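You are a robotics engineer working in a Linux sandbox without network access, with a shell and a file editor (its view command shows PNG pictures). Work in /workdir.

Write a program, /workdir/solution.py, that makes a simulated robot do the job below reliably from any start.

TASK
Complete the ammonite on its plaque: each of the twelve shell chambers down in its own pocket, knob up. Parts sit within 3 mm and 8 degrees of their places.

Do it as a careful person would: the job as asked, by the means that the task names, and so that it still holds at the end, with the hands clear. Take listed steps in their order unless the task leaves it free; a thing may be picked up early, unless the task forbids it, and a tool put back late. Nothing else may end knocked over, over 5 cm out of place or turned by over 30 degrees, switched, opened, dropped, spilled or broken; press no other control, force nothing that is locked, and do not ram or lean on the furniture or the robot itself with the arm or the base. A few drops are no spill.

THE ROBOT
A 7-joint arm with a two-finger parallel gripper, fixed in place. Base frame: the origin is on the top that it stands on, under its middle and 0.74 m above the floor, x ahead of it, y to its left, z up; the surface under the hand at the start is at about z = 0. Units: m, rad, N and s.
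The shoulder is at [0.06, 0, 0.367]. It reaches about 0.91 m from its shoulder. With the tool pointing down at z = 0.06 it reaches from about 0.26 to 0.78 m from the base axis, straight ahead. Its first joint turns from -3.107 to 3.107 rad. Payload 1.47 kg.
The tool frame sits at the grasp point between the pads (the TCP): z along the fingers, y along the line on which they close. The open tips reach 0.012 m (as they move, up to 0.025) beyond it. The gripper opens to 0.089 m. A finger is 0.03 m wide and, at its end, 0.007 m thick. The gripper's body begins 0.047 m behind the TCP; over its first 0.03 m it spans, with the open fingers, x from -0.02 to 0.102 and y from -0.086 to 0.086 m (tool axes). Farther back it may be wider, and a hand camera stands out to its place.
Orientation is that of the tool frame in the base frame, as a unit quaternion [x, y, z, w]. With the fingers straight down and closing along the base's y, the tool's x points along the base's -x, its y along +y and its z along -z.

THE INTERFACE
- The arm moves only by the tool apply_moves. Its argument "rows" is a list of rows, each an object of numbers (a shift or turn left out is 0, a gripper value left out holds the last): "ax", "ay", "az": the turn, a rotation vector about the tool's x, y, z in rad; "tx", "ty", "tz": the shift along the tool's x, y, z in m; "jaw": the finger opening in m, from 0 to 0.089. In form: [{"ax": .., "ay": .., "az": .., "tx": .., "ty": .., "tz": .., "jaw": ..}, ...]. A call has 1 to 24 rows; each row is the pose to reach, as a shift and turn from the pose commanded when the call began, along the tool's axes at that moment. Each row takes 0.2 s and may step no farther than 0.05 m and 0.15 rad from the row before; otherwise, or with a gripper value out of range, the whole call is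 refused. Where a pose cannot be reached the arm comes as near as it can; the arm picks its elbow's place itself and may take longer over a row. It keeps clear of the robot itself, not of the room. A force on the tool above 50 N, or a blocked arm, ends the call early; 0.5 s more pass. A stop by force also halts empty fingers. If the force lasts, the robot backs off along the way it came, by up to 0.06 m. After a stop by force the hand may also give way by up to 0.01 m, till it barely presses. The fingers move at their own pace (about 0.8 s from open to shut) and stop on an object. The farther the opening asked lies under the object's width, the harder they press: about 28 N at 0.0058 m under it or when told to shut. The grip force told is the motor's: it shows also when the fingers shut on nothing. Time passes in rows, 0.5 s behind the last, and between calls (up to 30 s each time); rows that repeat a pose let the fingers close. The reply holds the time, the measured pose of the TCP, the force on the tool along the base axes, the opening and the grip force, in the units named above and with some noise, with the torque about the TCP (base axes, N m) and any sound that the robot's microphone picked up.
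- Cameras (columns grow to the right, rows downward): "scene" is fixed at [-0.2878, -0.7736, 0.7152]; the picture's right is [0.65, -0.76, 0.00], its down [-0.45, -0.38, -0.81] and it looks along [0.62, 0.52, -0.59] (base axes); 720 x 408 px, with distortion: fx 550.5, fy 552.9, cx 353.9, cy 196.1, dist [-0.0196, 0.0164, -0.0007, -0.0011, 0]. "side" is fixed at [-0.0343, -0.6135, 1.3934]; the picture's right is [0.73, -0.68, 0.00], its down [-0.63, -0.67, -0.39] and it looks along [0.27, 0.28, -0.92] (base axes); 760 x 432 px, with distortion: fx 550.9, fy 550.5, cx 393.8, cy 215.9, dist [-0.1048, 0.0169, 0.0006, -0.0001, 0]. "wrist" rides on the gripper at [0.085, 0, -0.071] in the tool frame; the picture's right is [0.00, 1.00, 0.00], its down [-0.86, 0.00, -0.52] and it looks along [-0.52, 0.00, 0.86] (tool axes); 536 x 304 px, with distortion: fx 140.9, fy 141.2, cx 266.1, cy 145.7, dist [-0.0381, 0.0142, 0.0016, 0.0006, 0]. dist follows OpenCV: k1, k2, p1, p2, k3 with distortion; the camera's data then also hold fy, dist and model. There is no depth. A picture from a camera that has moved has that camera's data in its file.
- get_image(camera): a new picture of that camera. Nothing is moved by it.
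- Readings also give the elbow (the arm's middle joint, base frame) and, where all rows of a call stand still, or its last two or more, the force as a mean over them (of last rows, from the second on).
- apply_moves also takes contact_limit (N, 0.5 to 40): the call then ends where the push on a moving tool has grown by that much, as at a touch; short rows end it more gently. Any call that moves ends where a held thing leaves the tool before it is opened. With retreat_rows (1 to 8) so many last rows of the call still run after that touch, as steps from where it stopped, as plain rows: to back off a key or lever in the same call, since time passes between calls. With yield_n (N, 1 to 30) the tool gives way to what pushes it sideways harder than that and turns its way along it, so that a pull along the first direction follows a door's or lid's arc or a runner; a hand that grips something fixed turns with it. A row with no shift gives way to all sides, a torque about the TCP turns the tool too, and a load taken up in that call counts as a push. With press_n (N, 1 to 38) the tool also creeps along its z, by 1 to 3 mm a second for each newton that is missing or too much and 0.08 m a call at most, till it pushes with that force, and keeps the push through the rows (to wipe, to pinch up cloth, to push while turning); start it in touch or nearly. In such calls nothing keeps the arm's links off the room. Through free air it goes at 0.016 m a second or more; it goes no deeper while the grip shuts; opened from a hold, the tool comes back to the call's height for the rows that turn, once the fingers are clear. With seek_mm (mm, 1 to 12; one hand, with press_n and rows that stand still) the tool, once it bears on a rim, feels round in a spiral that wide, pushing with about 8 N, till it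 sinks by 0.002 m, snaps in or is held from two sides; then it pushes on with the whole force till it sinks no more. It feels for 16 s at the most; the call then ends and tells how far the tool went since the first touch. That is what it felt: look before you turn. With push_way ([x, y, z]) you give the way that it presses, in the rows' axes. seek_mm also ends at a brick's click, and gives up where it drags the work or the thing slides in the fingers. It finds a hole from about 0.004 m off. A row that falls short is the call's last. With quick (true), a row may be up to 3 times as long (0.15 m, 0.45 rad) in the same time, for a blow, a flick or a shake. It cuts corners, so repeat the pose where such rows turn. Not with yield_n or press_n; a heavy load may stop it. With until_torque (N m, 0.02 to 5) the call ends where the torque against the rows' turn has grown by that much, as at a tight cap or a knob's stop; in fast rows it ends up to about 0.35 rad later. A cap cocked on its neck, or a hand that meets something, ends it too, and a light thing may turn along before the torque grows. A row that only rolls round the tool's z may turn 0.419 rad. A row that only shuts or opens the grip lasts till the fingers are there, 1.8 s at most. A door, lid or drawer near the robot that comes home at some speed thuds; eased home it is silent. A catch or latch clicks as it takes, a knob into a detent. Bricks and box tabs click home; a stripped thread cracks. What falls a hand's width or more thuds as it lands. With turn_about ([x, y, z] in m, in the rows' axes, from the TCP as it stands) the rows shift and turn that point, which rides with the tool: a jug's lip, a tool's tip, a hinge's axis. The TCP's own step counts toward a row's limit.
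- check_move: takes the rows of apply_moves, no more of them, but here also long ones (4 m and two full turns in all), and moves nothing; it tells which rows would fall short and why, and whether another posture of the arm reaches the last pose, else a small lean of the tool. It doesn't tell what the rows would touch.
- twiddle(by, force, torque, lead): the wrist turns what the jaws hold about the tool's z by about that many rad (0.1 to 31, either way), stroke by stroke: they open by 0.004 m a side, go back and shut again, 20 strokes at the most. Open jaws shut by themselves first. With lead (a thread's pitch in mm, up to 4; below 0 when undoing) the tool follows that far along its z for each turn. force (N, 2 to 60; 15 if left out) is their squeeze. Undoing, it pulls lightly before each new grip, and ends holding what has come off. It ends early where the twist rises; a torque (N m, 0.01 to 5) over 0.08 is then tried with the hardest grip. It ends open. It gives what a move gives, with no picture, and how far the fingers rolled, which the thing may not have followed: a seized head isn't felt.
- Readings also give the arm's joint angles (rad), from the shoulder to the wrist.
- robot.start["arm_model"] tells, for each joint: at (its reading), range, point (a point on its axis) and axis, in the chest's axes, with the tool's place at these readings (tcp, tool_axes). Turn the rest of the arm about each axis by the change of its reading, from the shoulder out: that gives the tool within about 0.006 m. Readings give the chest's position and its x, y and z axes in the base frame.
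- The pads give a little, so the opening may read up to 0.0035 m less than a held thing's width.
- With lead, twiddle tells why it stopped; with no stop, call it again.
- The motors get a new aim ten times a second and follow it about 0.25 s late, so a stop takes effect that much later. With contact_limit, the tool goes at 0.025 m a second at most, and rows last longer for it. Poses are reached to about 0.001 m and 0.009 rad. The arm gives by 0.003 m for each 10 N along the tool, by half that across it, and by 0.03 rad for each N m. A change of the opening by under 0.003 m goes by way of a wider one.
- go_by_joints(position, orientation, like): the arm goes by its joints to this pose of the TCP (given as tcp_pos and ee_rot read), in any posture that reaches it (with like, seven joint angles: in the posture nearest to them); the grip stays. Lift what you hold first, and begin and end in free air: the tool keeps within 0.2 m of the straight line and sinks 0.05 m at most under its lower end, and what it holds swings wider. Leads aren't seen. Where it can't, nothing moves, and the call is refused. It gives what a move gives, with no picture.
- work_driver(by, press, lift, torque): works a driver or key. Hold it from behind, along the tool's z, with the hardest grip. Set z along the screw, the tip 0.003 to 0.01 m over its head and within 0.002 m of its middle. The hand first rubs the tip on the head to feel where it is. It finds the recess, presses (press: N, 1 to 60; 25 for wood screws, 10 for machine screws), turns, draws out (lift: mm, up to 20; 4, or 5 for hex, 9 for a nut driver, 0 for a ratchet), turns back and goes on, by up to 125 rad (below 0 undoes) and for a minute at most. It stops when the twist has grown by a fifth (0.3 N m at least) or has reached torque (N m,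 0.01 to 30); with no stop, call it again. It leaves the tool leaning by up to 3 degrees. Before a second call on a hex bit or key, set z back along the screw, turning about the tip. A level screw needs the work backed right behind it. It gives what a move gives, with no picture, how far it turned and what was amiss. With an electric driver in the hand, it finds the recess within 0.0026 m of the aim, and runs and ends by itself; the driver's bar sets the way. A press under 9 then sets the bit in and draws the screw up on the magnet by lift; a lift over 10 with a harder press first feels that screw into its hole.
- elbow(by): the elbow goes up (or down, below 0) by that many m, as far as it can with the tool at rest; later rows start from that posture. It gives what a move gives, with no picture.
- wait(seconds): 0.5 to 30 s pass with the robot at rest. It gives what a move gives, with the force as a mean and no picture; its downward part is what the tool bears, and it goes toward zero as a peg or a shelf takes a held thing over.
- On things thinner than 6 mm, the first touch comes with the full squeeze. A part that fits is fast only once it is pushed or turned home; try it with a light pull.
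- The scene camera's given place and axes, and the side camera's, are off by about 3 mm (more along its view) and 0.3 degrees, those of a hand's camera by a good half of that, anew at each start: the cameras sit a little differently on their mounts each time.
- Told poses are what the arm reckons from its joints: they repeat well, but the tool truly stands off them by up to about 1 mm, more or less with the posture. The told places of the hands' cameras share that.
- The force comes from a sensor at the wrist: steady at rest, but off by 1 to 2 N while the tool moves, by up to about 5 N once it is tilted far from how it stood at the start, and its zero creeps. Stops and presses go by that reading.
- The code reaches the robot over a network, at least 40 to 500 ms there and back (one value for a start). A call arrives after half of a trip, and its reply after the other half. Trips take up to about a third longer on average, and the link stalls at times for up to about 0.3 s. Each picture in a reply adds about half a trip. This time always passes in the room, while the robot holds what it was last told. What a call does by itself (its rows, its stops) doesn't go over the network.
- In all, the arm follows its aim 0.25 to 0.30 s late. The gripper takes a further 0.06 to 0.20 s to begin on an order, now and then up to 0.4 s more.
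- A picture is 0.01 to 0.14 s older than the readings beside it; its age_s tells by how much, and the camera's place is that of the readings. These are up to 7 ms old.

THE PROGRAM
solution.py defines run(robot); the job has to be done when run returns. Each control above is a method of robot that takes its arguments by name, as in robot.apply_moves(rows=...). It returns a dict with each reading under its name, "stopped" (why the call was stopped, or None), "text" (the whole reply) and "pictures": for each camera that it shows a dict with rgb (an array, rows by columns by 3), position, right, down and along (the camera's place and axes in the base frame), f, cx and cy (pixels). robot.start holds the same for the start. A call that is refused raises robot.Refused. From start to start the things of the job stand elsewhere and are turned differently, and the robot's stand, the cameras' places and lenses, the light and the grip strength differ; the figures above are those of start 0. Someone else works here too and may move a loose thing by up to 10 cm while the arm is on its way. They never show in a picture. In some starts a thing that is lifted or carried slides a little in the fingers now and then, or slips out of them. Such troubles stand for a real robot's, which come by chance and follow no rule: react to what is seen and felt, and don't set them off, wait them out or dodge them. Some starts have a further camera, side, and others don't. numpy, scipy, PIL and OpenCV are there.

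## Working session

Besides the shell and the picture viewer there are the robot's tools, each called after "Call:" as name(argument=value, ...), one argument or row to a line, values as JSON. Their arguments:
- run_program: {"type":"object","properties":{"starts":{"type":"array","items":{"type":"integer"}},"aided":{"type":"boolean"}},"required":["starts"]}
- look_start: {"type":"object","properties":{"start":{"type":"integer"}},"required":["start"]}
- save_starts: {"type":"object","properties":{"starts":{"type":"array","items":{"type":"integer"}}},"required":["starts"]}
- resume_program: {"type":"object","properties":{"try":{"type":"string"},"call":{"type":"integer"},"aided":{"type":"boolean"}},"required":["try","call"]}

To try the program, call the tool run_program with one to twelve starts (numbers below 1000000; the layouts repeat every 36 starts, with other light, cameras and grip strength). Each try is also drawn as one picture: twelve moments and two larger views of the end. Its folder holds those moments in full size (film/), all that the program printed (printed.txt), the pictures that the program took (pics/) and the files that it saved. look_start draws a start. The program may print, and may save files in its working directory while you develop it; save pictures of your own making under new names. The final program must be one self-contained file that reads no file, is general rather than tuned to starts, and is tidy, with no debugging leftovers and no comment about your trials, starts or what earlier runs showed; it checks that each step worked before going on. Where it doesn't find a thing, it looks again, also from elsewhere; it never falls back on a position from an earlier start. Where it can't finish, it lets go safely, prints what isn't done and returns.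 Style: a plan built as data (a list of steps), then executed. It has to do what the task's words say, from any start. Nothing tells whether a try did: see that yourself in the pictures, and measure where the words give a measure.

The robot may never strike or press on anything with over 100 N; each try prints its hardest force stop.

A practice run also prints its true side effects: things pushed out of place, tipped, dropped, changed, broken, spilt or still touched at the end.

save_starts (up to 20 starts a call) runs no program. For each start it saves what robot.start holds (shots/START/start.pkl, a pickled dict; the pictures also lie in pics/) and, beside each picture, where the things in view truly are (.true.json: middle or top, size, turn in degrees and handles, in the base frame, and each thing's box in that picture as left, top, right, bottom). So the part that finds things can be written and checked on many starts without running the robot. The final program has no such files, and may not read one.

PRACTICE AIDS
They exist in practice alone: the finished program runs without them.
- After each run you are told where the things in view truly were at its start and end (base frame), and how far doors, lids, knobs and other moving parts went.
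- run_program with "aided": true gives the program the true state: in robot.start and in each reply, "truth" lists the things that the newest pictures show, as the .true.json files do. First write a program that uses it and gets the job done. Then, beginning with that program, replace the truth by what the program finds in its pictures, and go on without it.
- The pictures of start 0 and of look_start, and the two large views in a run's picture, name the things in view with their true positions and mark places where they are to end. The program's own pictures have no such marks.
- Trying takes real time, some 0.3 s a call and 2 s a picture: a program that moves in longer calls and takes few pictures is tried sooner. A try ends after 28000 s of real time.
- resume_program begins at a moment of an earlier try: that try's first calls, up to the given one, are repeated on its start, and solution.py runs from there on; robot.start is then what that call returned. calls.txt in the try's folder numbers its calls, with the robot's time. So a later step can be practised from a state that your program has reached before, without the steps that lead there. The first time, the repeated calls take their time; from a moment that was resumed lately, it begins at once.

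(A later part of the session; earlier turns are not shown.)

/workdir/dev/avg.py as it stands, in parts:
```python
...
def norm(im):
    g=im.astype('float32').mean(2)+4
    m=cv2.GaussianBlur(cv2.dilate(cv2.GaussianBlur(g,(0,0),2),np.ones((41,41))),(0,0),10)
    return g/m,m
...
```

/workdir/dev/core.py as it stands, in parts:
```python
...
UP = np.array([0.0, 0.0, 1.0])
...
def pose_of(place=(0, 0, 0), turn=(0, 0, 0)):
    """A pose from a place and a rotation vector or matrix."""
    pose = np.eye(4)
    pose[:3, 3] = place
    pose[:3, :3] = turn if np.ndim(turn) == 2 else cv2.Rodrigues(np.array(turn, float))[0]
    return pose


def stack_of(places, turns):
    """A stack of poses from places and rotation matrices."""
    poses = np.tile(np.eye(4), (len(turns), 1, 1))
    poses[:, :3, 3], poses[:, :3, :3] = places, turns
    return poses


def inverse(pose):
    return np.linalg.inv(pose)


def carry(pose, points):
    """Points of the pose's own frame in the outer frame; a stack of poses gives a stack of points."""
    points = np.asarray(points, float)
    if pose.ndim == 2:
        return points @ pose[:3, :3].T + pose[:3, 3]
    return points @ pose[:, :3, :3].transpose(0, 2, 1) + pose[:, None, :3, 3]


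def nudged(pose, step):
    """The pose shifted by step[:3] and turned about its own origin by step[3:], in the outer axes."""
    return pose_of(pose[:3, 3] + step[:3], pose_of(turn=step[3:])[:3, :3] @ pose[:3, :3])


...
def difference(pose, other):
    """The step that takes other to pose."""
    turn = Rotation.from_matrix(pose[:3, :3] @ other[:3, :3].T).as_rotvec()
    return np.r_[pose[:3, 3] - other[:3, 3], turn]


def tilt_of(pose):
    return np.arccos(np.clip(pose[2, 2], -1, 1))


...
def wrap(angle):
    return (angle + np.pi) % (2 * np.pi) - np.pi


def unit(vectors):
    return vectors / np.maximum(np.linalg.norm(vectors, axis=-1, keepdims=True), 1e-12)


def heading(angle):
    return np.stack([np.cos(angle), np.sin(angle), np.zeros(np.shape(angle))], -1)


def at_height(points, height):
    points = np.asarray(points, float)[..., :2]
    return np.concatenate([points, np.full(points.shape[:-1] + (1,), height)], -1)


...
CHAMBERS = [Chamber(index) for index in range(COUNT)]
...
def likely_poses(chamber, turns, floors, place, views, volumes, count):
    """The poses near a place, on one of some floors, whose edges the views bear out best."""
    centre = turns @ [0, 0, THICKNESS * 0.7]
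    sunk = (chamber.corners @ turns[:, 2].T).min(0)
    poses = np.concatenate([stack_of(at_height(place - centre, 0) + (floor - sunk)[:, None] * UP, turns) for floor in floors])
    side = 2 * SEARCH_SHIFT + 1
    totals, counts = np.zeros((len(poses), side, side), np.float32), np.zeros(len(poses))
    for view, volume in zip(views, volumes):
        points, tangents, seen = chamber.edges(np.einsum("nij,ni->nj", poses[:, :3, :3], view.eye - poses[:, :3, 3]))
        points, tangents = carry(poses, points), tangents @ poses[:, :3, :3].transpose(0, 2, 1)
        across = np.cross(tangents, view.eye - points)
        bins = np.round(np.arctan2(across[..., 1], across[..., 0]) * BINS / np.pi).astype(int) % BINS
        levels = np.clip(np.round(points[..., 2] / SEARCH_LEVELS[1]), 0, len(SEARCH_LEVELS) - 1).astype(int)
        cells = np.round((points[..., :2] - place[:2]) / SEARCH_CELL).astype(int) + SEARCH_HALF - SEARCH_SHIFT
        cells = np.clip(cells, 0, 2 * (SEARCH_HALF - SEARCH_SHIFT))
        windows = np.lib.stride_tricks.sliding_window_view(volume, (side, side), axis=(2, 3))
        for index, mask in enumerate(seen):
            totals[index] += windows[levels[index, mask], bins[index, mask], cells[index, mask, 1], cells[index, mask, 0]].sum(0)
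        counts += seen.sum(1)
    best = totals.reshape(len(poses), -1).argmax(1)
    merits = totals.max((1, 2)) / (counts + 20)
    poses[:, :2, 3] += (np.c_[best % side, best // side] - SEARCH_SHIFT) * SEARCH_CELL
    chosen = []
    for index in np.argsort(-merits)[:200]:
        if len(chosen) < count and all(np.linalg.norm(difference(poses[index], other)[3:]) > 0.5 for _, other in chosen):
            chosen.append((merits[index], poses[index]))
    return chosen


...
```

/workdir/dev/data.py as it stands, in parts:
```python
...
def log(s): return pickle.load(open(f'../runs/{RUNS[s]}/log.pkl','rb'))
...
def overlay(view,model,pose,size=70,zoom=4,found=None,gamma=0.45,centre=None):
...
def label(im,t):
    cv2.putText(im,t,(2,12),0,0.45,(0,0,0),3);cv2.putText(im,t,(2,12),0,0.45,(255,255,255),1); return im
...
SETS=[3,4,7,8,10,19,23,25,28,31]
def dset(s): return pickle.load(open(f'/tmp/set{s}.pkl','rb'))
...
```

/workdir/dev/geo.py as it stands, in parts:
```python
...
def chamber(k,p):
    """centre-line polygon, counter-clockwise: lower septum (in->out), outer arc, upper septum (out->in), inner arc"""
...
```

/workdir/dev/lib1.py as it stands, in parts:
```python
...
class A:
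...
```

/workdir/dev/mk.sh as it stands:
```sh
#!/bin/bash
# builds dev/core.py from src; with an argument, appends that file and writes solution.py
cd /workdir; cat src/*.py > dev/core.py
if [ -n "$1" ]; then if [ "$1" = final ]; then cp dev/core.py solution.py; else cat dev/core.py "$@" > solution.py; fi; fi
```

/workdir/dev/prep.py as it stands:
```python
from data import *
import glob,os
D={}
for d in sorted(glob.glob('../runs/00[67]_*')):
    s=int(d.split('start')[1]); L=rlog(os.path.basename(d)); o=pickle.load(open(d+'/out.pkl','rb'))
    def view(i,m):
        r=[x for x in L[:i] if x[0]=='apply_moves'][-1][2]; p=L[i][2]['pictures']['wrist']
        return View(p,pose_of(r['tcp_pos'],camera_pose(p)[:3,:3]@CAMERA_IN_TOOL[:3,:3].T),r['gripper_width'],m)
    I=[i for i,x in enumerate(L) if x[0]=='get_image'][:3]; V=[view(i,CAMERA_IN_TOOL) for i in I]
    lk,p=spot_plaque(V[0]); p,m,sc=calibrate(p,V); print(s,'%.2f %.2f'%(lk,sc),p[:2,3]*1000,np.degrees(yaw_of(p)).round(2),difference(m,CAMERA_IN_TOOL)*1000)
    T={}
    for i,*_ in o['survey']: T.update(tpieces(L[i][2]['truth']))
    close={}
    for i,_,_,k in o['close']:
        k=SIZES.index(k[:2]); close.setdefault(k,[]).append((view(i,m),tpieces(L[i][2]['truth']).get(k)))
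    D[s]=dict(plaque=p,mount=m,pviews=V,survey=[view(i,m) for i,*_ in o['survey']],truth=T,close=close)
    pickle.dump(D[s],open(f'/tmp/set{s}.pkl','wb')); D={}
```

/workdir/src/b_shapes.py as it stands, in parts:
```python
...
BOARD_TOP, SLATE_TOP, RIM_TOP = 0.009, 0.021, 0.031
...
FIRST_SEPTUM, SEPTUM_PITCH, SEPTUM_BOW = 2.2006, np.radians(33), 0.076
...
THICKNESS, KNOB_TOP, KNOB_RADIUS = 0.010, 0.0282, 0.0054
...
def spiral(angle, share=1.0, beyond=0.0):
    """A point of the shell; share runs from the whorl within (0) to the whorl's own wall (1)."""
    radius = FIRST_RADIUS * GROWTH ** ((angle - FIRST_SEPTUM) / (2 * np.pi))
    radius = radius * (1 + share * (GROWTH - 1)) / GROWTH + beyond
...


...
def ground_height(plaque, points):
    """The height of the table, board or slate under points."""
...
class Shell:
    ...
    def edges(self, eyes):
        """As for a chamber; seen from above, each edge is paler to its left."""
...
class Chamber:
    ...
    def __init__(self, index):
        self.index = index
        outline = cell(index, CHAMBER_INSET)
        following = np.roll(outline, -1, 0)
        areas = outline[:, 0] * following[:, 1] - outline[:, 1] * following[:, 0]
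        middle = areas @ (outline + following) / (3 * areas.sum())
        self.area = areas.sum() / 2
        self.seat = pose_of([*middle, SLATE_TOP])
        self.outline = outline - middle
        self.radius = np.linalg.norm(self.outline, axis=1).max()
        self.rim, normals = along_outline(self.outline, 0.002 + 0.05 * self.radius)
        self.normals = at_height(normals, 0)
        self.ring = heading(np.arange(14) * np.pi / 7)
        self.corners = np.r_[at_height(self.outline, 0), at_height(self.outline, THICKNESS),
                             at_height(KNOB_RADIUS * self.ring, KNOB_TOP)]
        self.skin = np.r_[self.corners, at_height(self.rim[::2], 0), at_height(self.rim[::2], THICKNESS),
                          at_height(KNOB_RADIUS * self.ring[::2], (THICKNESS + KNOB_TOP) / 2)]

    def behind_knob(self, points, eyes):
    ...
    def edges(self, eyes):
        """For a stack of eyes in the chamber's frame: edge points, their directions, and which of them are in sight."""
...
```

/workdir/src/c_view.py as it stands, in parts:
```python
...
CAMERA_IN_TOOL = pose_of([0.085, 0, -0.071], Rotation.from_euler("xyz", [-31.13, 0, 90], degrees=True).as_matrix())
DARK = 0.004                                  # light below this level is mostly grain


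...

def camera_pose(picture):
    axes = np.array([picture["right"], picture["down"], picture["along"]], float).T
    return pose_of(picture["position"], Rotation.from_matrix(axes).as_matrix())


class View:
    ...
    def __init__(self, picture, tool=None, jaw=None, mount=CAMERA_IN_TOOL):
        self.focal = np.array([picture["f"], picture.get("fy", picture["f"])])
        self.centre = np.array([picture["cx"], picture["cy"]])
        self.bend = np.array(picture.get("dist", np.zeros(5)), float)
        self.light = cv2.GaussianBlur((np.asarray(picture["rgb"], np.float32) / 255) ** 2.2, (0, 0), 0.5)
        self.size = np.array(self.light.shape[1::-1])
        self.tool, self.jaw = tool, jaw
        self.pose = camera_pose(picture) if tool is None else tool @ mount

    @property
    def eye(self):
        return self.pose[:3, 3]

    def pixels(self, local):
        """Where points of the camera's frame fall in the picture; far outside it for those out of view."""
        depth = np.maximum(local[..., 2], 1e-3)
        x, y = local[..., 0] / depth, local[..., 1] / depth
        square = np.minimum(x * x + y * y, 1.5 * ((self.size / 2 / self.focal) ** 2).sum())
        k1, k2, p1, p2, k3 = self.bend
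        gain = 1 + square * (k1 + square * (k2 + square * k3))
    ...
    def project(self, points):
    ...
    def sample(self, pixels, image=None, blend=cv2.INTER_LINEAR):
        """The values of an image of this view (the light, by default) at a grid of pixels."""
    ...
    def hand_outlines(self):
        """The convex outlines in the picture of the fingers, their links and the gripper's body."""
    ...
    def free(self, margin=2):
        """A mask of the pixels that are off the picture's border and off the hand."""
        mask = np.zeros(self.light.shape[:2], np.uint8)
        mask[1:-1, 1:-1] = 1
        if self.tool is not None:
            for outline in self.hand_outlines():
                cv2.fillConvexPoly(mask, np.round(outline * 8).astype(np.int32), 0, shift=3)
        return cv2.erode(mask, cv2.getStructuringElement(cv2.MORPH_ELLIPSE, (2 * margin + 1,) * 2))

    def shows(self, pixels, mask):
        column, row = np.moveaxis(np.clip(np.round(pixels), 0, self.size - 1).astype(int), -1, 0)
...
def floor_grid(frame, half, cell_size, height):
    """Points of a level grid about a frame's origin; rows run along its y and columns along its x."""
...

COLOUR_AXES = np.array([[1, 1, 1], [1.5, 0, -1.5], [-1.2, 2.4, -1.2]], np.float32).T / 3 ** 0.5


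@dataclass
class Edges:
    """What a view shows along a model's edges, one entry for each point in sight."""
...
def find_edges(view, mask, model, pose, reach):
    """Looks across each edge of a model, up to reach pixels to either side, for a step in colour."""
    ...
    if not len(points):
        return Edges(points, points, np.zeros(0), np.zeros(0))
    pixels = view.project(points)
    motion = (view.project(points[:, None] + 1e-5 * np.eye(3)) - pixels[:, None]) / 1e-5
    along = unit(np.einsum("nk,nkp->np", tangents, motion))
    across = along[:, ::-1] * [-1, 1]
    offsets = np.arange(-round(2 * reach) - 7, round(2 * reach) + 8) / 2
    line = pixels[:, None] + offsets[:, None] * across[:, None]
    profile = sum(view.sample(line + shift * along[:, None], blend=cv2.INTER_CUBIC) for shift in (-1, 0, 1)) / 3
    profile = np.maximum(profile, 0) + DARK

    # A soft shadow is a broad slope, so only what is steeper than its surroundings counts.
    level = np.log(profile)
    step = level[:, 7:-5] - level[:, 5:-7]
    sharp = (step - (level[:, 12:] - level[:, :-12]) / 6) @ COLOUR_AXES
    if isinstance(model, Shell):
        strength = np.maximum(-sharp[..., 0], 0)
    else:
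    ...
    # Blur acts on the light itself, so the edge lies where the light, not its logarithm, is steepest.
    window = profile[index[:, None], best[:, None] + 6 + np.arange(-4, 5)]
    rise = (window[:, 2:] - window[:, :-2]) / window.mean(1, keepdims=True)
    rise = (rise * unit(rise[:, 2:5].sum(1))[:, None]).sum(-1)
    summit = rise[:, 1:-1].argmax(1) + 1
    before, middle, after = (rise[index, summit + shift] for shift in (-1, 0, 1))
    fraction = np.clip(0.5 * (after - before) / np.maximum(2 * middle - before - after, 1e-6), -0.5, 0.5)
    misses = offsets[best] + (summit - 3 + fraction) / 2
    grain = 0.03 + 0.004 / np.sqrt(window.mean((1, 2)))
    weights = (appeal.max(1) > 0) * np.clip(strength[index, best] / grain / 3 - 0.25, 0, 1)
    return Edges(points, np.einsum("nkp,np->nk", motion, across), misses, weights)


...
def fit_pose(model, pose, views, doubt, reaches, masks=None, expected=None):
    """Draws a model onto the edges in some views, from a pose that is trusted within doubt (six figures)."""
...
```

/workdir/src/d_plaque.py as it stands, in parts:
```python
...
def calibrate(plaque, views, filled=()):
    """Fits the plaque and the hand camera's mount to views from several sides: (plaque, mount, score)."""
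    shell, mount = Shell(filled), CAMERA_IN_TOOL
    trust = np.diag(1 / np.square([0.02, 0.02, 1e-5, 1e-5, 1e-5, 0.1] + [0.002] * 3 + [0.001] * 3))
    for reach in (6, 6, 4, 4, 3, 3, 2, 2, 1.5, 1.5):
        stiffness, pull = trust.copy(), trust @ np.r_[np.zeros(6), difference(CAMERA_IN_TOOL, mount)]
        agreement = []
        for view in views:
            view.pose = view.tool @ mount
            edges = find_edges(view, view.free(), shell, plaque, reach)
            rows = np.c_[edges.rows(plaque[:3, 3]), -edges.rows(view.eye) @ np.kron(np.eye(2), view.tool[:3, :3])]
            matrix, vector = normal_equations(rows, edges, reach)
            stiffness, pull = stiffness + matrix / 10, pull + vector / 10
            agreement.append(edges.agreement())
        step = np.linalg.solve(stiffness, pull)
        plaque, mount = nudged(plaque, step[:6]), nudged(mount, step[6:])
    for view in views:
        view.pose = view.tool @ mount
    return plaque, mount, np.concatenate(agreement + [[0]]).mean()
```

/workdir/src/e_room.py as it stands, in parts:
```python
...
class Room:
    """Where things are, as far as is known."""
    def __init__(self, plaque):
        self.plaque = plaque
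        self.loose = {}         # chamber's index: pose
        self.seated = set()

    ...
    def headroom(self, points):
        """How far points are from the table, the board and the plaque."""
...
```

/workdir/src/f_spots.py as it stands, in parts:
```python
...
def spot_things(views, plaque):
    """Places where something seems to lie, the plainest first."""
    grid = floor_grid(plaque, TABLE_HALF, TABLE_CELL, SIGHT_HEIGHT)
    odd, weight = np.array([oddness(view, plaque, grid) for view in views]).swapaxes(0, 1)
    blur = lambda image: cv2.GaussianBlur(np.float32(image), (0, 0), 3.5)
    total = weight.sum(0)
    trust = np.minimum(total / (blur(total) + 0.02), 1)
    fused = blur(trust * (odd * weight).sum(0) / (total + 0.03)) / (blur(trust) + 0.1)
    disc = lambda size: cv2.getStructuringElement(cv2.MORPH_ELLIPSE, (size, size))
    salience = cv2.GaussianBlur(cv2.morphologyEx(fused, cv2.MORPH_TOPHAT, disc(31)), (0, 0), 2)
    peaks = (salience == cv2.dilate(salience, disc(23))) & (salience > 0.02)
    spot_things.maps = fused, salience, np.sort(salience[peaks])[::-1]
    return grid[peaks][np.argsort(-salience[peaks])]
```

View /workdir/view/bad.png

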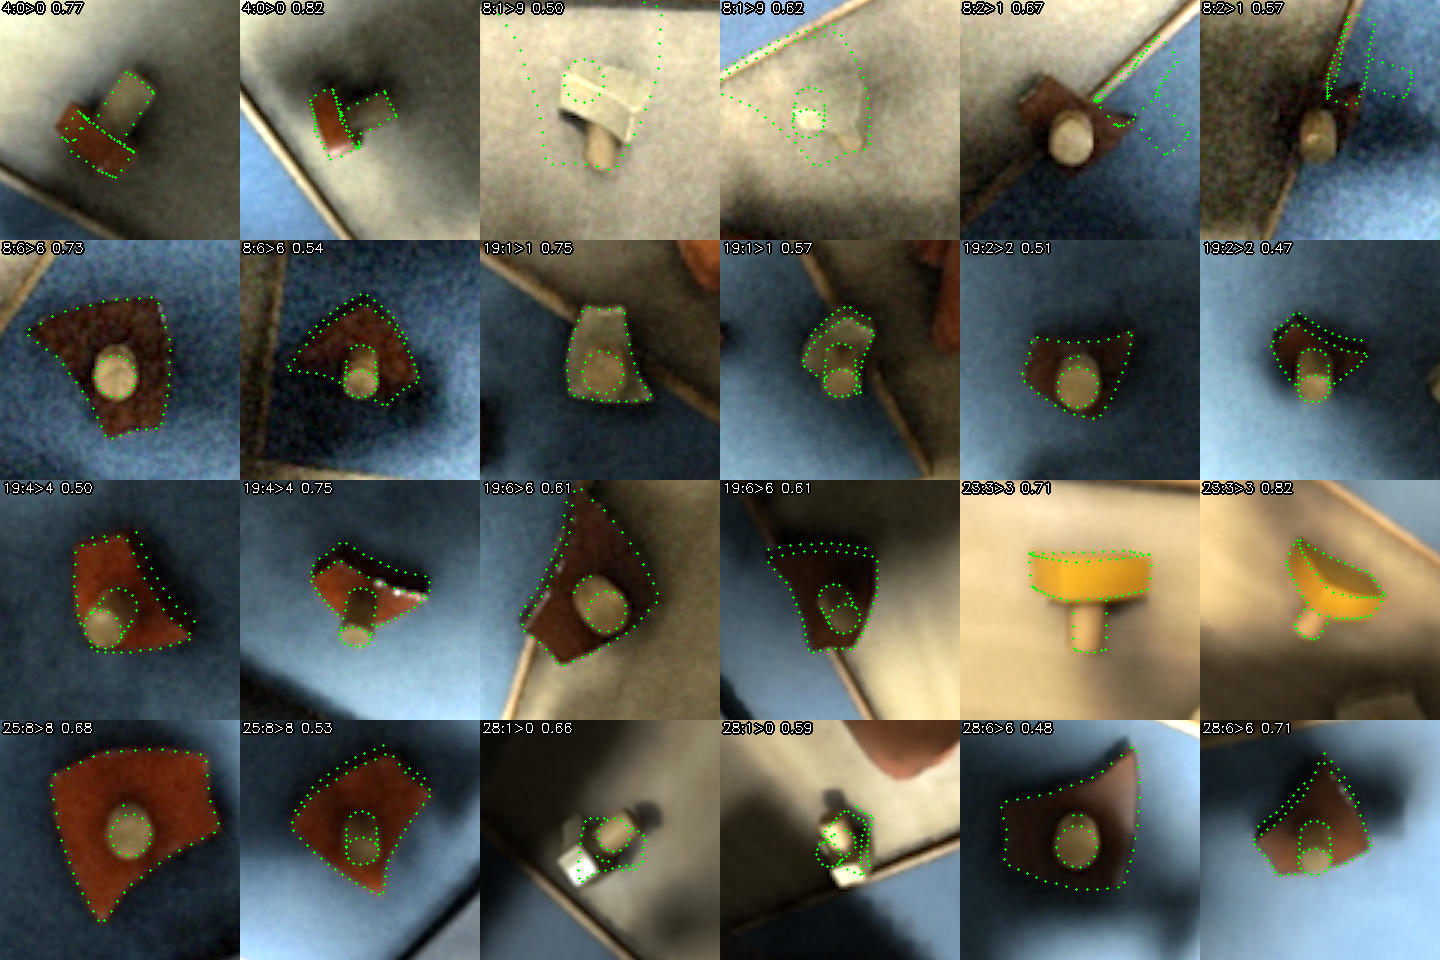

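```bash
cd /workdir; python - <<'E'
s=open('src/c_view.py').read()
s=s.replace('''DARK = 0.004                                  # light below this level is mostly grain
''','''DARK = 0.002                                  # light below this level is mostly grain
COLOUR_AXES = np.array([[1, 1, 1], [1.5, 0, -1.5], [-1.2, 2.4, -1.2]], np.float32).T / 3 ** 0.5
''')
s=s.replace('''COLOUR_AXES = np.array([[1, 1, 1], [1.5, 0, -1.5], [-1.2, 2.4, -1.2]], np.float32).T / 3 ** 0.5


@dataclass
class Edges''','''@dataclass
class Edges''')
s=s.replace('''        self.pose = camera_pose(picture) if tool is None else tool @ mount

''','''        self.pose = camera_pose(picture) if tool is None else tool @ mount
        level = np.log(self.light + DARK) @ COLOUR_AXES
        ripple = np.linalg.norm(cv2.GaussianBlur(level, (0, 0), 0.6) - cv2.GaussianBlur(level, (0, 0), 1.2), axis=-1)
        shade = cv2.GaussianBlur(level[..., 0], (0, 0), 2)
        bands = np.array_split(np.argsort(shade, axis=None)[::4], 10)
        self.grains = np.array([(shade.flat[band].mean(), np.percentile(ripple.flat[band], 35)) for band in bands])

    def grain(self, shade):
        """The picture's grain, as a step in level, where it is of a given shade."""
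        return np.interp(shade, *self.grains.T) + 0.005

''')
s=s.replace("for shift in (-1, 0, 1)) / 3\n    profile","for shift in (-1.2, 0, 1.2)) / 3\n    profile")
s=s.replace('''    grain = 0.03 + 0.004 / np.sqrt(window.mean((1, 2)))
    weights = (appeal.max(1) > 0) * np.clip(strength[index, best] / grain / 3 - 0.25, 0, 1)
''','''    grain = view.grain(np.log(window).mean(1) @ COLOUR_AXES[:, 0])
    weights = (appeal.max(1) > 0) * np.clip((strength[index, best] / grain - GA) / GB, 0, 1)
''')
s=s.replace("@dataclass\nclass Edges","GA, GB = 2, 3\n@dataclass\nclass Edges")
open('src/c_view.py','w').write(s)
E
cd dev; ./mk.sh; for s in 3 4 7 8 10 19 23 25 28 31; do :; done; sed -i "s/^from data import \*/from data import */" prep.py; OMP_NUM_THREADS=1 python prep.py | cut -c1-20 | tr '\n' ';'; cat > t_gr.py <<'E'
from data import *
import core
rng=np.random.default_rng(0)
core.GA,core.GB=0,100
for s in SETS:
    d=dset(s); R=pickle.load(open(f'/tmp/rec{s}.pkl','rb')); A=[];B=[]
    for k,(ok,F) in R.items():
        if not ok: continue
        for v,_ in d['close'][k]:
            m=v.free(); A.append(find_edges(v,m,CHAMBERS[k],F[0][1].pose,1.5).weights*100)
            for _ in range(3): B.append(find_edges(v,m,CHAMBERS[0],nudged(F[0][1].pose,np.r_[0.065*heading(rng.uniform(0,7)),0,0,0]),1.5).weights*100)
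    print(s,v.grains[::3,1]*10,'true',np.percentile(np.concatenate(A),[10,25,50,75]),'blank',np.percentile(np.concatenate(B),[25,50,75,90]))
E
echo; python t_gr.py
```

```text
4 0.62 0.96 [ 286.07;10 0.67 0.96 [ 286.1;19 0.58 0.97 [ 285.7;23 0.66 0.96 [ 286.0;25 0.68 0.96 [ 449.2;28 0.69 0.96 [350.72;3 0.63 0.96 [ 285.02;31 0.70 0.95 [378.94;7 0.67 0.97 [ 285.77;8 0.66 0.96 [ 285.72;
3 [0.45 0.33 0.23 0.15] true [ 5.19  7.68 12.12 18.71] blank [1.75 2.38 3.2  4.12]
4 [0.28 0.52 0.27 0.2 ] true [ 4.81  8.06 14.3  24.58] blank [1.78 2.43 3.36 4.71]
7 [0.43 0.3  0.21 0.15] true [ 8.17 11.45 16.79 28.2 ] blank [1.74 2.37 3.25 4.26]
8 [0.19 0.58 0.36 0.18] true [ 4.98  7.74 12.14 19.41] blank [1.95 2.69 3.68 4.93]
10 [0.18 0.34 0.16 0.15] true [ 6.06  9.63 16.61 26.45] blank [1.64 2.21 3.04 4.15]
19 [0.18 0.25 0.17 0.13] true [ 5.08  9.16 16.77 27.55] blank [1.58 2.21 3.07 4.35]
23 [0.13 0.16 0.09 0.08] true [13.59 19.2  28.49 43.88] blank [1.34 1.81 2.52 3.44]
25 [0.18 0.16 0.09 0.1 ] true [ 5.56 10.33 17.73 27.93] blank [1.48 2.07 2.89 3.86]
28 [0.09 0.24 0.12 0.06] true [ 9.41 18.31 33.17 59.74] blank [1.22 1.68 2.35 3.48]
31 [0.24 0.45 0.24 0.19] true [ 4.8   7.8  11.84 17.87] blank [1.75 2.38 3.28 4.47]
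```

```bash
cd /workdir; python - <<'E'
s=open('src/c_view.py').read()
s=s.replace("GA, GB = 2, 3\n","").replace("(strength[index, best] / grain - GA) / GB","(strength[index, best] / grain - 3) / 4")
s=s.replace('''        self.grains = np.array([(shade.flat[band].mean(), np.percentile(ripple.flat[band], 35)) for band in bands])
''','''        self.shades = [shade.flat[band].mean() for band in bands]
        self.grains = np.maximum.accumulate([np.percentile(ripple.flat[band], 35) for band in bands[::-1]])[::-1]
''')
s=s.replace("np.interp(shade, *self.grains.T) + 0.005","np.interp(shade, self.shades, self.grains) + 0.005")
open('src/c_view.py','w').write(s)
s=open('src/d_plaque.py').read()
s+='''

def pale_colour(plaque, views):
    """The colour in which the plaque's broad pale end shows."""
    angles, shares = np.meshgrid(FIRST_SEPTUM + np.radians(np.arange(402, 432, 3)), np.linspace(0.2, 0.8, 5))
    points = carry(plaque, at_height(spiral(angles, shares), RIM_TOP))
    return np.median([view.sample(view.project(points)) for view in views], axis=(0, 1, 2))
'''
open('src/d_plaque.py','w').write(s)
s=open('src/e_room.py').read()
s=s.replace('''        self.plaque = plaque
        self.loose''','''        self.plaque = plaque
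        self.pale = np.ones(3)
        self.loose''')
open('src/e_room.py','w').write(s)
E
cat > src/g_search.py <<'E'


# ---------------------------------------------------------------- telling which chamber lies how

SEARCH_CELL, SEARCH_HALF, SEARCH_SHIFT, BINS = 0.0015, 56, 16, 8
SEARCH_LEVELS = np.arange(0, 0.075, 0.003)
# Orange, cream, brown and yellow, each from glaring to rich, as log(red / green) and log(green / blue) against the pale.
PAINTS = np.array([[(1.15, 0.3), (1.6, 2.0)], [(-0.05, -0.3), (0.08, 0.3)], [(0.5, 0.05), (1.0, 0.75)], [(0.42, 1.1), (0.5, 2.4)]])


def paint_likeness(light, pale):
    """How like each of the four paints some light is, along a new first axis."""
    hue = -np.diff(np.log(np.maximum(light / pale * pale[1], 0) + DARK / 4), axis=-1) * [1, 0.4]
    likeness = []
    for start, end in PAINTS * [1, 0.4]:
        share = np.clip((hue - start) @ (end - start) / np.sum((end - start) ** 2), 0, 1)
        likeness.append(np.exp(-0.5 * np.sum((hue - start - share[..., None] * (end - start)) ** 2, axis=-1) / 0.17 ** 2))
    return np.float32(likeness)


def paint_share(chamber, pose, views, pale):
    """How much of a chamber's body shows its paint."""
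    shares = []
    for view in views:
        points = chamber.core[~chamber.behind_knob(chamber.core, carry(inverse(pose), view.eye))]
        pixels = view.project(carry(pose, points))
        pixels = pixels[view.shows(pixels, view.free())]
        if len(pixels):
            shares.append(paint_likeness(view.sample(pixels[None], cv2.blur(view.light, (2, 2))), pale)[chamber.index % 4].mean())
    return np.mean(shares) if shares else 0.0


def evidence(view, place, pale):
    """What a view bears out about a place, as [level, kind, row, column]: edges of each direction, then each paint."""
    grid = floor_grid(pose_of(at_height(place, 0)), (SEARCH_HALF * SEARCH_CELL,) * 2, SEARCH_CELL, 0)
    free = view.free(3)
    volume = []
    for height in SEARCH_LEVELS:
        pixels = view.project(at_height(grid, height))
        light = view.sample(pixels)
        level = cv2.GaussianBlur(np.log(light + DARK), (0, 0), 0.6) @ COLOUR_AXES
        dy, dx = np.gradient(level - cv2.GaussianBlur(level, (0, 0), 3), axis=(0, 1))
        xx, yy, xy = (dx * dx).sum(-1), (dy * dy).sum(-1), (dx * dy).sum(-1)
        strength = (xx + yy) / (xx + yy + (2.5 * view.grain(level[..., 0])) ** 2)
        across = np.arctan2(2 * xy, xx - yy) - 2 * np.pi * np.arange(BINS)[:, None, None] / BINS
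        support = np.r_[strength * np.cos(across), paint_likeness(cv2.blur(light, (3, 3)), pale)]
        support = np.where(view.shows(pixels, free), support, 0.15)
        volume.append([cv2.GaussianBlur(np.float32(layer), (0, 0), 0.7) for layer in support])
    return np.array(volume)


def attitudes(chamber, tilts):
    """Turns in which a chamber may lie: tilted by the given angles or, for None, fallen on a side."""
    if tilts is None:
        hull = ConvexHull(chamber.corners).equations[:, :3]
        ups = -hull[np.abs(hull[:, 2]) < 0.9]
        ups = ups[~np.triu(ups @ ups.T > np.cos(0.2), 1).any(0)]
    else:
        ways = [heading(np.linspace(0, 2 * np.pi, 1 + int(22 * np.sin(tilt)), endpoint=False)) for tilt in tilts]
        ups = np.concatenate([np.cos(tilt) * UP + np.sin(tilt) * way for tilt, way in zip(tilts, ways)])
    leans = Rotation.from_rotvec(unit(np.cross(ups, UP)) * np.arccos(ups[:, 2:])).as_matrix()
    yaws = np.linspace(0, 2 * np.pi, int(max(chamber.radius, 0.022) * 2 * np.pi / 0.004), endpoint=False)
    return (Rotation.from_rotvec(yaws[:, None] * UP).as_matrix()[:, None] @ leans).reshape(-1, 3, 3)


def likely_poses(chamber, turns, floors, place, views, volumes):
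    """The few poses near a place, on one of some floors, that the views bear out best, each with its merit."""
    centre = turns @ [0, 0, THICKNESS * 0.7]
    sunk = (chamber.corners @ turns[:, 2].T).min(0)
    poses = np.concatenate([stack_of(at_height(place - centre, 0) + (floor - sunk)[:, None] * UP, turns) for floor in floors])
    core = carry(poses, chamber.core[::4])
    side = 2 * SEARCH_SHIFT + 1
    totals, counts = np.zeros((len(poses), side, side), np.float32), np.zeros(len(poses))
    for view, volume in zip(views, volumes):
        points, tangents, seen = chamber.edges(np.einsum("nij,ni->nj", poses[:, :3, :3], view.eye - poses[:, :3, 3]))
        points, tangents = carry(poses, points), tangents @ poses[:, :3, :3].transpose(0, 2, 1)
        across = np.cross(tangents, view.eye - points)
        kinds = np.round(np.arctan2(across[..., 1], across[..., 0]) * BINS / np.pi).astype(int) % BINS
        kinds = np.c_[kinds, np.full(core.shape[:2], BINS + chamber.index % 4)]
        points, seen = np.concatenate([points, core], axis=1), np.c_[seen, np.ones(core.shape[:2], bool)]
        levels = np.clip(np.round(points[..., 2] / SEARCH_LEVELS[1]), 0, len(SEARCH_LEVELS) - 1).astype(int)
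        cells = np.round((points[..., :2] - place[:2]) / SEARCH_CELL).astype(int) + SEARCH_HALF - SEARCH_SHIFT
        cells = np.clip(cells, 0, 2 * (SEARCH_HALF - SEARCH_SHIFT))
        windows = np.lib.stride_tricks.sliding_window_view(volume, (side, side), axis=(2, 3))
        for number, mask in enumerate(seen):
            totals[number] += windows[levels[number, mask], kinds[number, mask], *cells[number, mask].T[::-1]].sum(0)
        counts += seen.sum(1)
    best = totals.reshape(len(poses), -1).argmax(1)
    merits = totals.max((1, 2)) / (counts + 20)
    poses[:, :2, 3] += (np.c_[best % side, best // side] - SEARCH_SHIFT) * SEARCH_CELL
    chosen = []
    for number in np.argsort(-merits)[:200]:
        if len(chosen) < 6 and all(np.linalg.norm(difference(poses[number], other)[3:]) > 0.4 for _, other in chosen):
            chosen.append((merits[number], poses[number]))
    return chosen


@dataclass
class Sighting:
    merit: float
    index: int
    fit: Fit


def sighting(room, index, pose, views, reaches=(4, 3, 3, 2, 2, 1.5, 1.5)):
    """Fits a chamber to some views from a rough pose and rates the match."""
    fit = fit_pose(CHAMBERS[index], pose, views, [0.004] * 3 + [0.2] * 3, reaches)
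    paint = min(paint_share(CHAMBERS[index], fit.pose, views, room.pale) / 0.6, 1)
    afloat = max(abs(room.headroom(carry(fit.pose, CHAMBERS[index].skin)).min()) - 0.003, 0)
    return Sighting(fit.score * (0.6 + 0.4 * paint) - min(20 * afloat, 0.15), index, fit)


def recognise(room, views, place, indices):
    """Sightings of some chambers at a place, the best first."""
    volumes = [evidence(view, place, room.pale) for view in views]
    near = slice(SEARCH_HALF - 24, SEARCH_HALF + 25)
    paints = np.mean([volume[4:14:3, BINS:, near, near] for volume in volumes], axis=0)
    paints = [max(cv2.blur(layer, (5, 5)).max() for layer in layers) for layers in paints.swapaxes(0, 1)]
    floors = np.unique(ground_height(room.plaque, place + 0.03 * heading(np.arange(8) * np.pi / 4)))
    found = []
    for tilts in ((0,), (0.23, 0.48), None):
        guesses = [(merit, index, pose) for index in indices if paints[index % 4] > 0.4 for merit, pose in
                   likely_poses(CHAMBERS[index], attitudes(CHAMBERS[index], tilts), floors, place, views, volumes)]
        found += [sighting(room, index, pose, views) for _, index, pose in sorted(guesses, key=lambda guess: -guess[0])[:10]]
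        found.sort(key=lambda one: -one.merit)
        if found and found[0].merit > SURE:
            break
    return found
SURE = 0.75
E
python - <<'E'
s=open('/workdir/src/b_shapes.py').read()
s=s.replace('''        self.skin = np.r_''','''        self.core = at_height(0.78 * self.rim, 0.7 * THICKNESS)
        self.skin = np.r_''')
open('/workdir/src/b_shapes.py','w').write(s)
s=open('/workdir/src/c_view.py').read()
s=s.replace('''        """A mask of the pixels that are off the picture's border and off the hand."""
        mask = np.zeros(self.light.shape[:2], np.uint8)
        mask[1:-1, 1:-1] = 1
        if self.tool is not None:
            for outline in self.hand_outlines():
                cv2.fillConvexPoly(mask, np.round(outline * 8).astype(np.int32), 0, shift=3)
        return cv2.erode(mask, cv2.getStructuringElement(cv2.MORPH_ELLIPSE, (2 * margin + 1,) * 2))
''','''        """A mask of the pixels that are off the picture's border and off the hand."""
        if margin not in self.masks:
            mask = np.zeros(self.light.shape[:2], np.uint8)
            mask[1:-1, 1:-1] = 1
            for outline in [] if self.tool is None else self.hand_outlines():
                cv2.fillConvexPoly(mask, np.round(outline * 8).astype(np.int32), 0, shift=3)
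            self.masks[margin] = cv2.erode(mask, disc(2 * margin + 1))
        return self.masks[margin]
''')
s=s.replace("self.tool, self.jaw = tool, jaw","self.tool, self.jaw, self.masks = tool, jaw, {}")
s=s.replace('''def camera_pose''','''def disc(size):
    return cv2.getStructuringElement(cv2.MORPH_ELLIPSE, (size, size))


def camera_pose''')
open('/workdir/src/c_view.py','w').write(s)
s=open('/workdir/src/d_plaque.py').read()
s=s.replace('''    for view in views:
        view.pose = view.tool @ mount
    return plaque''','''    for view in views:
        view.pose, view.masks = view.tool @ mount, {}
    return plaque''')
open('/workdir/src/d_plaque.py','w').write(s)
s=open('/workdir/src/f_spots.py').read()
s=s.replace("    disc = lambda size: cv2.getStructuringElement(cv2.MORPH_ELLIPSE, (size, size))\n","")
open('/workdir/src/f_spots.py','w').write(s)
E
cd dev; ./mk.sh; export OMP_NUM_THREADS=1; python prep.py >/dev/null; cat > t_rec.py <<'E'
from data import *
import sys
rng=np.random.default_rng(0)
for s in map(int,sys.argv[1:]):
    d=dset(s); ims=[]; room=Room(d['plaque']); room.pale=pale_colour(d['plaque'],d['pviews']); line=''; T=time.time()
    for k,E in sorted(d['close'].items()):
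        V=[v for v,t in E]; t=E[-1][1] or d['truth'][k]; t0=time.time()
        if len(V)<2 or (E[0][1] or t)['centre']!=t['centre']: continue
        place=at_height(t['centre'],0.018)+np.r_[rng.normal(0,0.006,2),0]
        F=recognise(room,V,place,range(12)); i,f=F[0].index,F[0].fit
        c=CHAMBERS[i]; mid=carry(f.pose,[*(c.outline.max(0)+c.outline.min(0))/2,0.0145]); e=(mid-t['centre'])*1000
        ey=np.degrees(wrap(np.arctan2(f.pose[1,0],f.pose[0,0])-np.radians(t['yaw'])))
        ok=i==k and np.linalg.norm(e)<3.5 and abs(np.degrees(tilt_of(f.pose))-t['tilt'])<7 and abs(ey)<8
        other=max([x.merit for x in F if x.index!=i or np.linalg.norm(difference(x.fit.pose,f.pose)[3:])>0.3]+[0])
        if ok and t['tilt']<60: line+=' %.2f/%.2f'%(F[0].merit,other)
        else: print(s,k,'ok ' if ok else 'BAD %d'%i,'tilt %d/%.0f yaw %.0f'%(t['tilt'],np.degrees(tilt_of(f.pose)),ey),e.round(1),'%.2f vs %.2f'%(F[0].merit,other),'%.1fs'%(time.time()-t0),flush=True)
        if not ok or F[0].merit<0.6: ims+=[label(overlay(v,c,f.pose,size=80,zoom=3,centre=np.array(t['centre'])),f'{s}:{k}>{i} {sc:.2f}') for v,sc in zip(V,f.scores)]
    print(s,line,'%.0fs'%(time.time()-T))
    pickle.dump(ims,open(f'/tmp/ims{s}.pkl','wb'))
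E
python t_rec.py 3 4 7 8 10 > /tmp/a.txt & python t_rec.py 19 23 25 28 31 > /tmp/b.txt; wait; cat /tmp/a.txt /tmp/b.txt
```

```text
3 0 ok  tilt 107/110 yaw 4 [ 0.5  0.2 -2.8] 0.72 vs 0.51 5.1s
3  0.85/0.57 0.79/0.58 0.90/0.67 0.86/0.57 0.83/0.53 0.65/0.43 0.89/0.53 0.64/0.41 0.87/0.45 0.89/0.40 0.78/0.42 34s
4 0 BAD 0 tilt 90/99 yaw -163 [-0.5  2.7  0.5] 0.70 vs 0.68 5.2s
4  0.88/0.56 0.86/0.61 0.80/0.45 0.71/0.45 0.71/0.43 0.86/0.53 0.83/0.51 0.86/0.57 0.77/0.45 0.63/0.38 0.83/0.41 32s
7 0 ok  tilt 90/89 yaw -1 [-0.  -0.1  1.2] 0.76 vs 0.70 9.0s
7  0.87/0.65 0.92/0.60 0.83/0.54 0.93/0.60 0.91/0.57 0.87/0.51 0.85/0.49 0.86/0.51 0.91/0.44 0.89/0.47 0.83/0.59 17s
8 1 BAD 5 tilt 107/2 yaw -18 [  5.3 -19.8  10.6] 0.41 vs 0.40 7.6s
8  0.82/0.69 0.51/0.38 0.72/0.55 0.68/0.44 0.79/0.42 0.56/0.42 0.76/0.46 0.86/0.44 0.83/0.39 0.78/0.37 0.79/0.37 33s
10 2 ok  tilt 113/114 yaw 1 [ 1.2  1.2 -1.3] 0.65 vs 0.47 4.6s
10  0.85/0.58 0.88/0.60 0.83/0.52 0.90/0.57 0.79/0.55 0.82/0.48 0.79/0.46 0.84/0.46 0.84/0.43 0.79/0.44 0.93/0.56 14s
19 0 ok  tilt 90/93 yaw -2 [ 0.6  0.1 -1.6] 0.80 vs 0.78 9.8s
19  0.75/0.49 0.57/0.43 0.83/0.50 0.69/0.51 0.86/0.56 0.70/0.42 0.85/0.48 0.80/0.43 0.82/0.51 0.74/0.44 0.84/0.42 44s
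23 3 BAD 3 tilt 90/91 yaw 10 [ 1.9  1.3 -2.2] 0.76 vs 0.64 6.5s
23  0.88/0.67 0.91/0.62 0.90/0.64 0.93/0.52 0.94/0.55 0.91/0.58 0.84/0.49 0.89/0.56 0.86/0.44 0.83/0.46 0.90/0.49 16s
25  0.75/0.51 0.78/0.55 0.72/0.49 0.62/0.54 0.74/0.56 0.61/0.35 0.84/0.38 0.90/0.40 30s
28 0 BAD 1 tilt 0/10 yaw -160 [ 1.7 -1.7 -1.3] 0.53 vs 0.52 5.7s
28 1 BAD 1 tilt 90/111 yaw -157 [16.9  7.8 -4. ] 0.68 vs 0.64 6.7s
28  0.86/0.61 0.87/0.64 0.90/0.62 0.87/0.54 0.71/0.49 0.89/0.61 0.89/0.58 0.85/0.45 0.88/0.45 0.88/0.49 31s
31 0 BAD 0 tilt 0/1 yaw 1 [-0.2  0.3 -3.7] 0.58 vs 0.51 9.9s
31  0.84/0.60 0.87/0.63 0.83/0.54 0.83/0.55 0.75/0.53 0.84/0.53 0.78/0.42 0.60/0.44 0.80/0.44 0.79/0.41 0.82/0.41 27s
```

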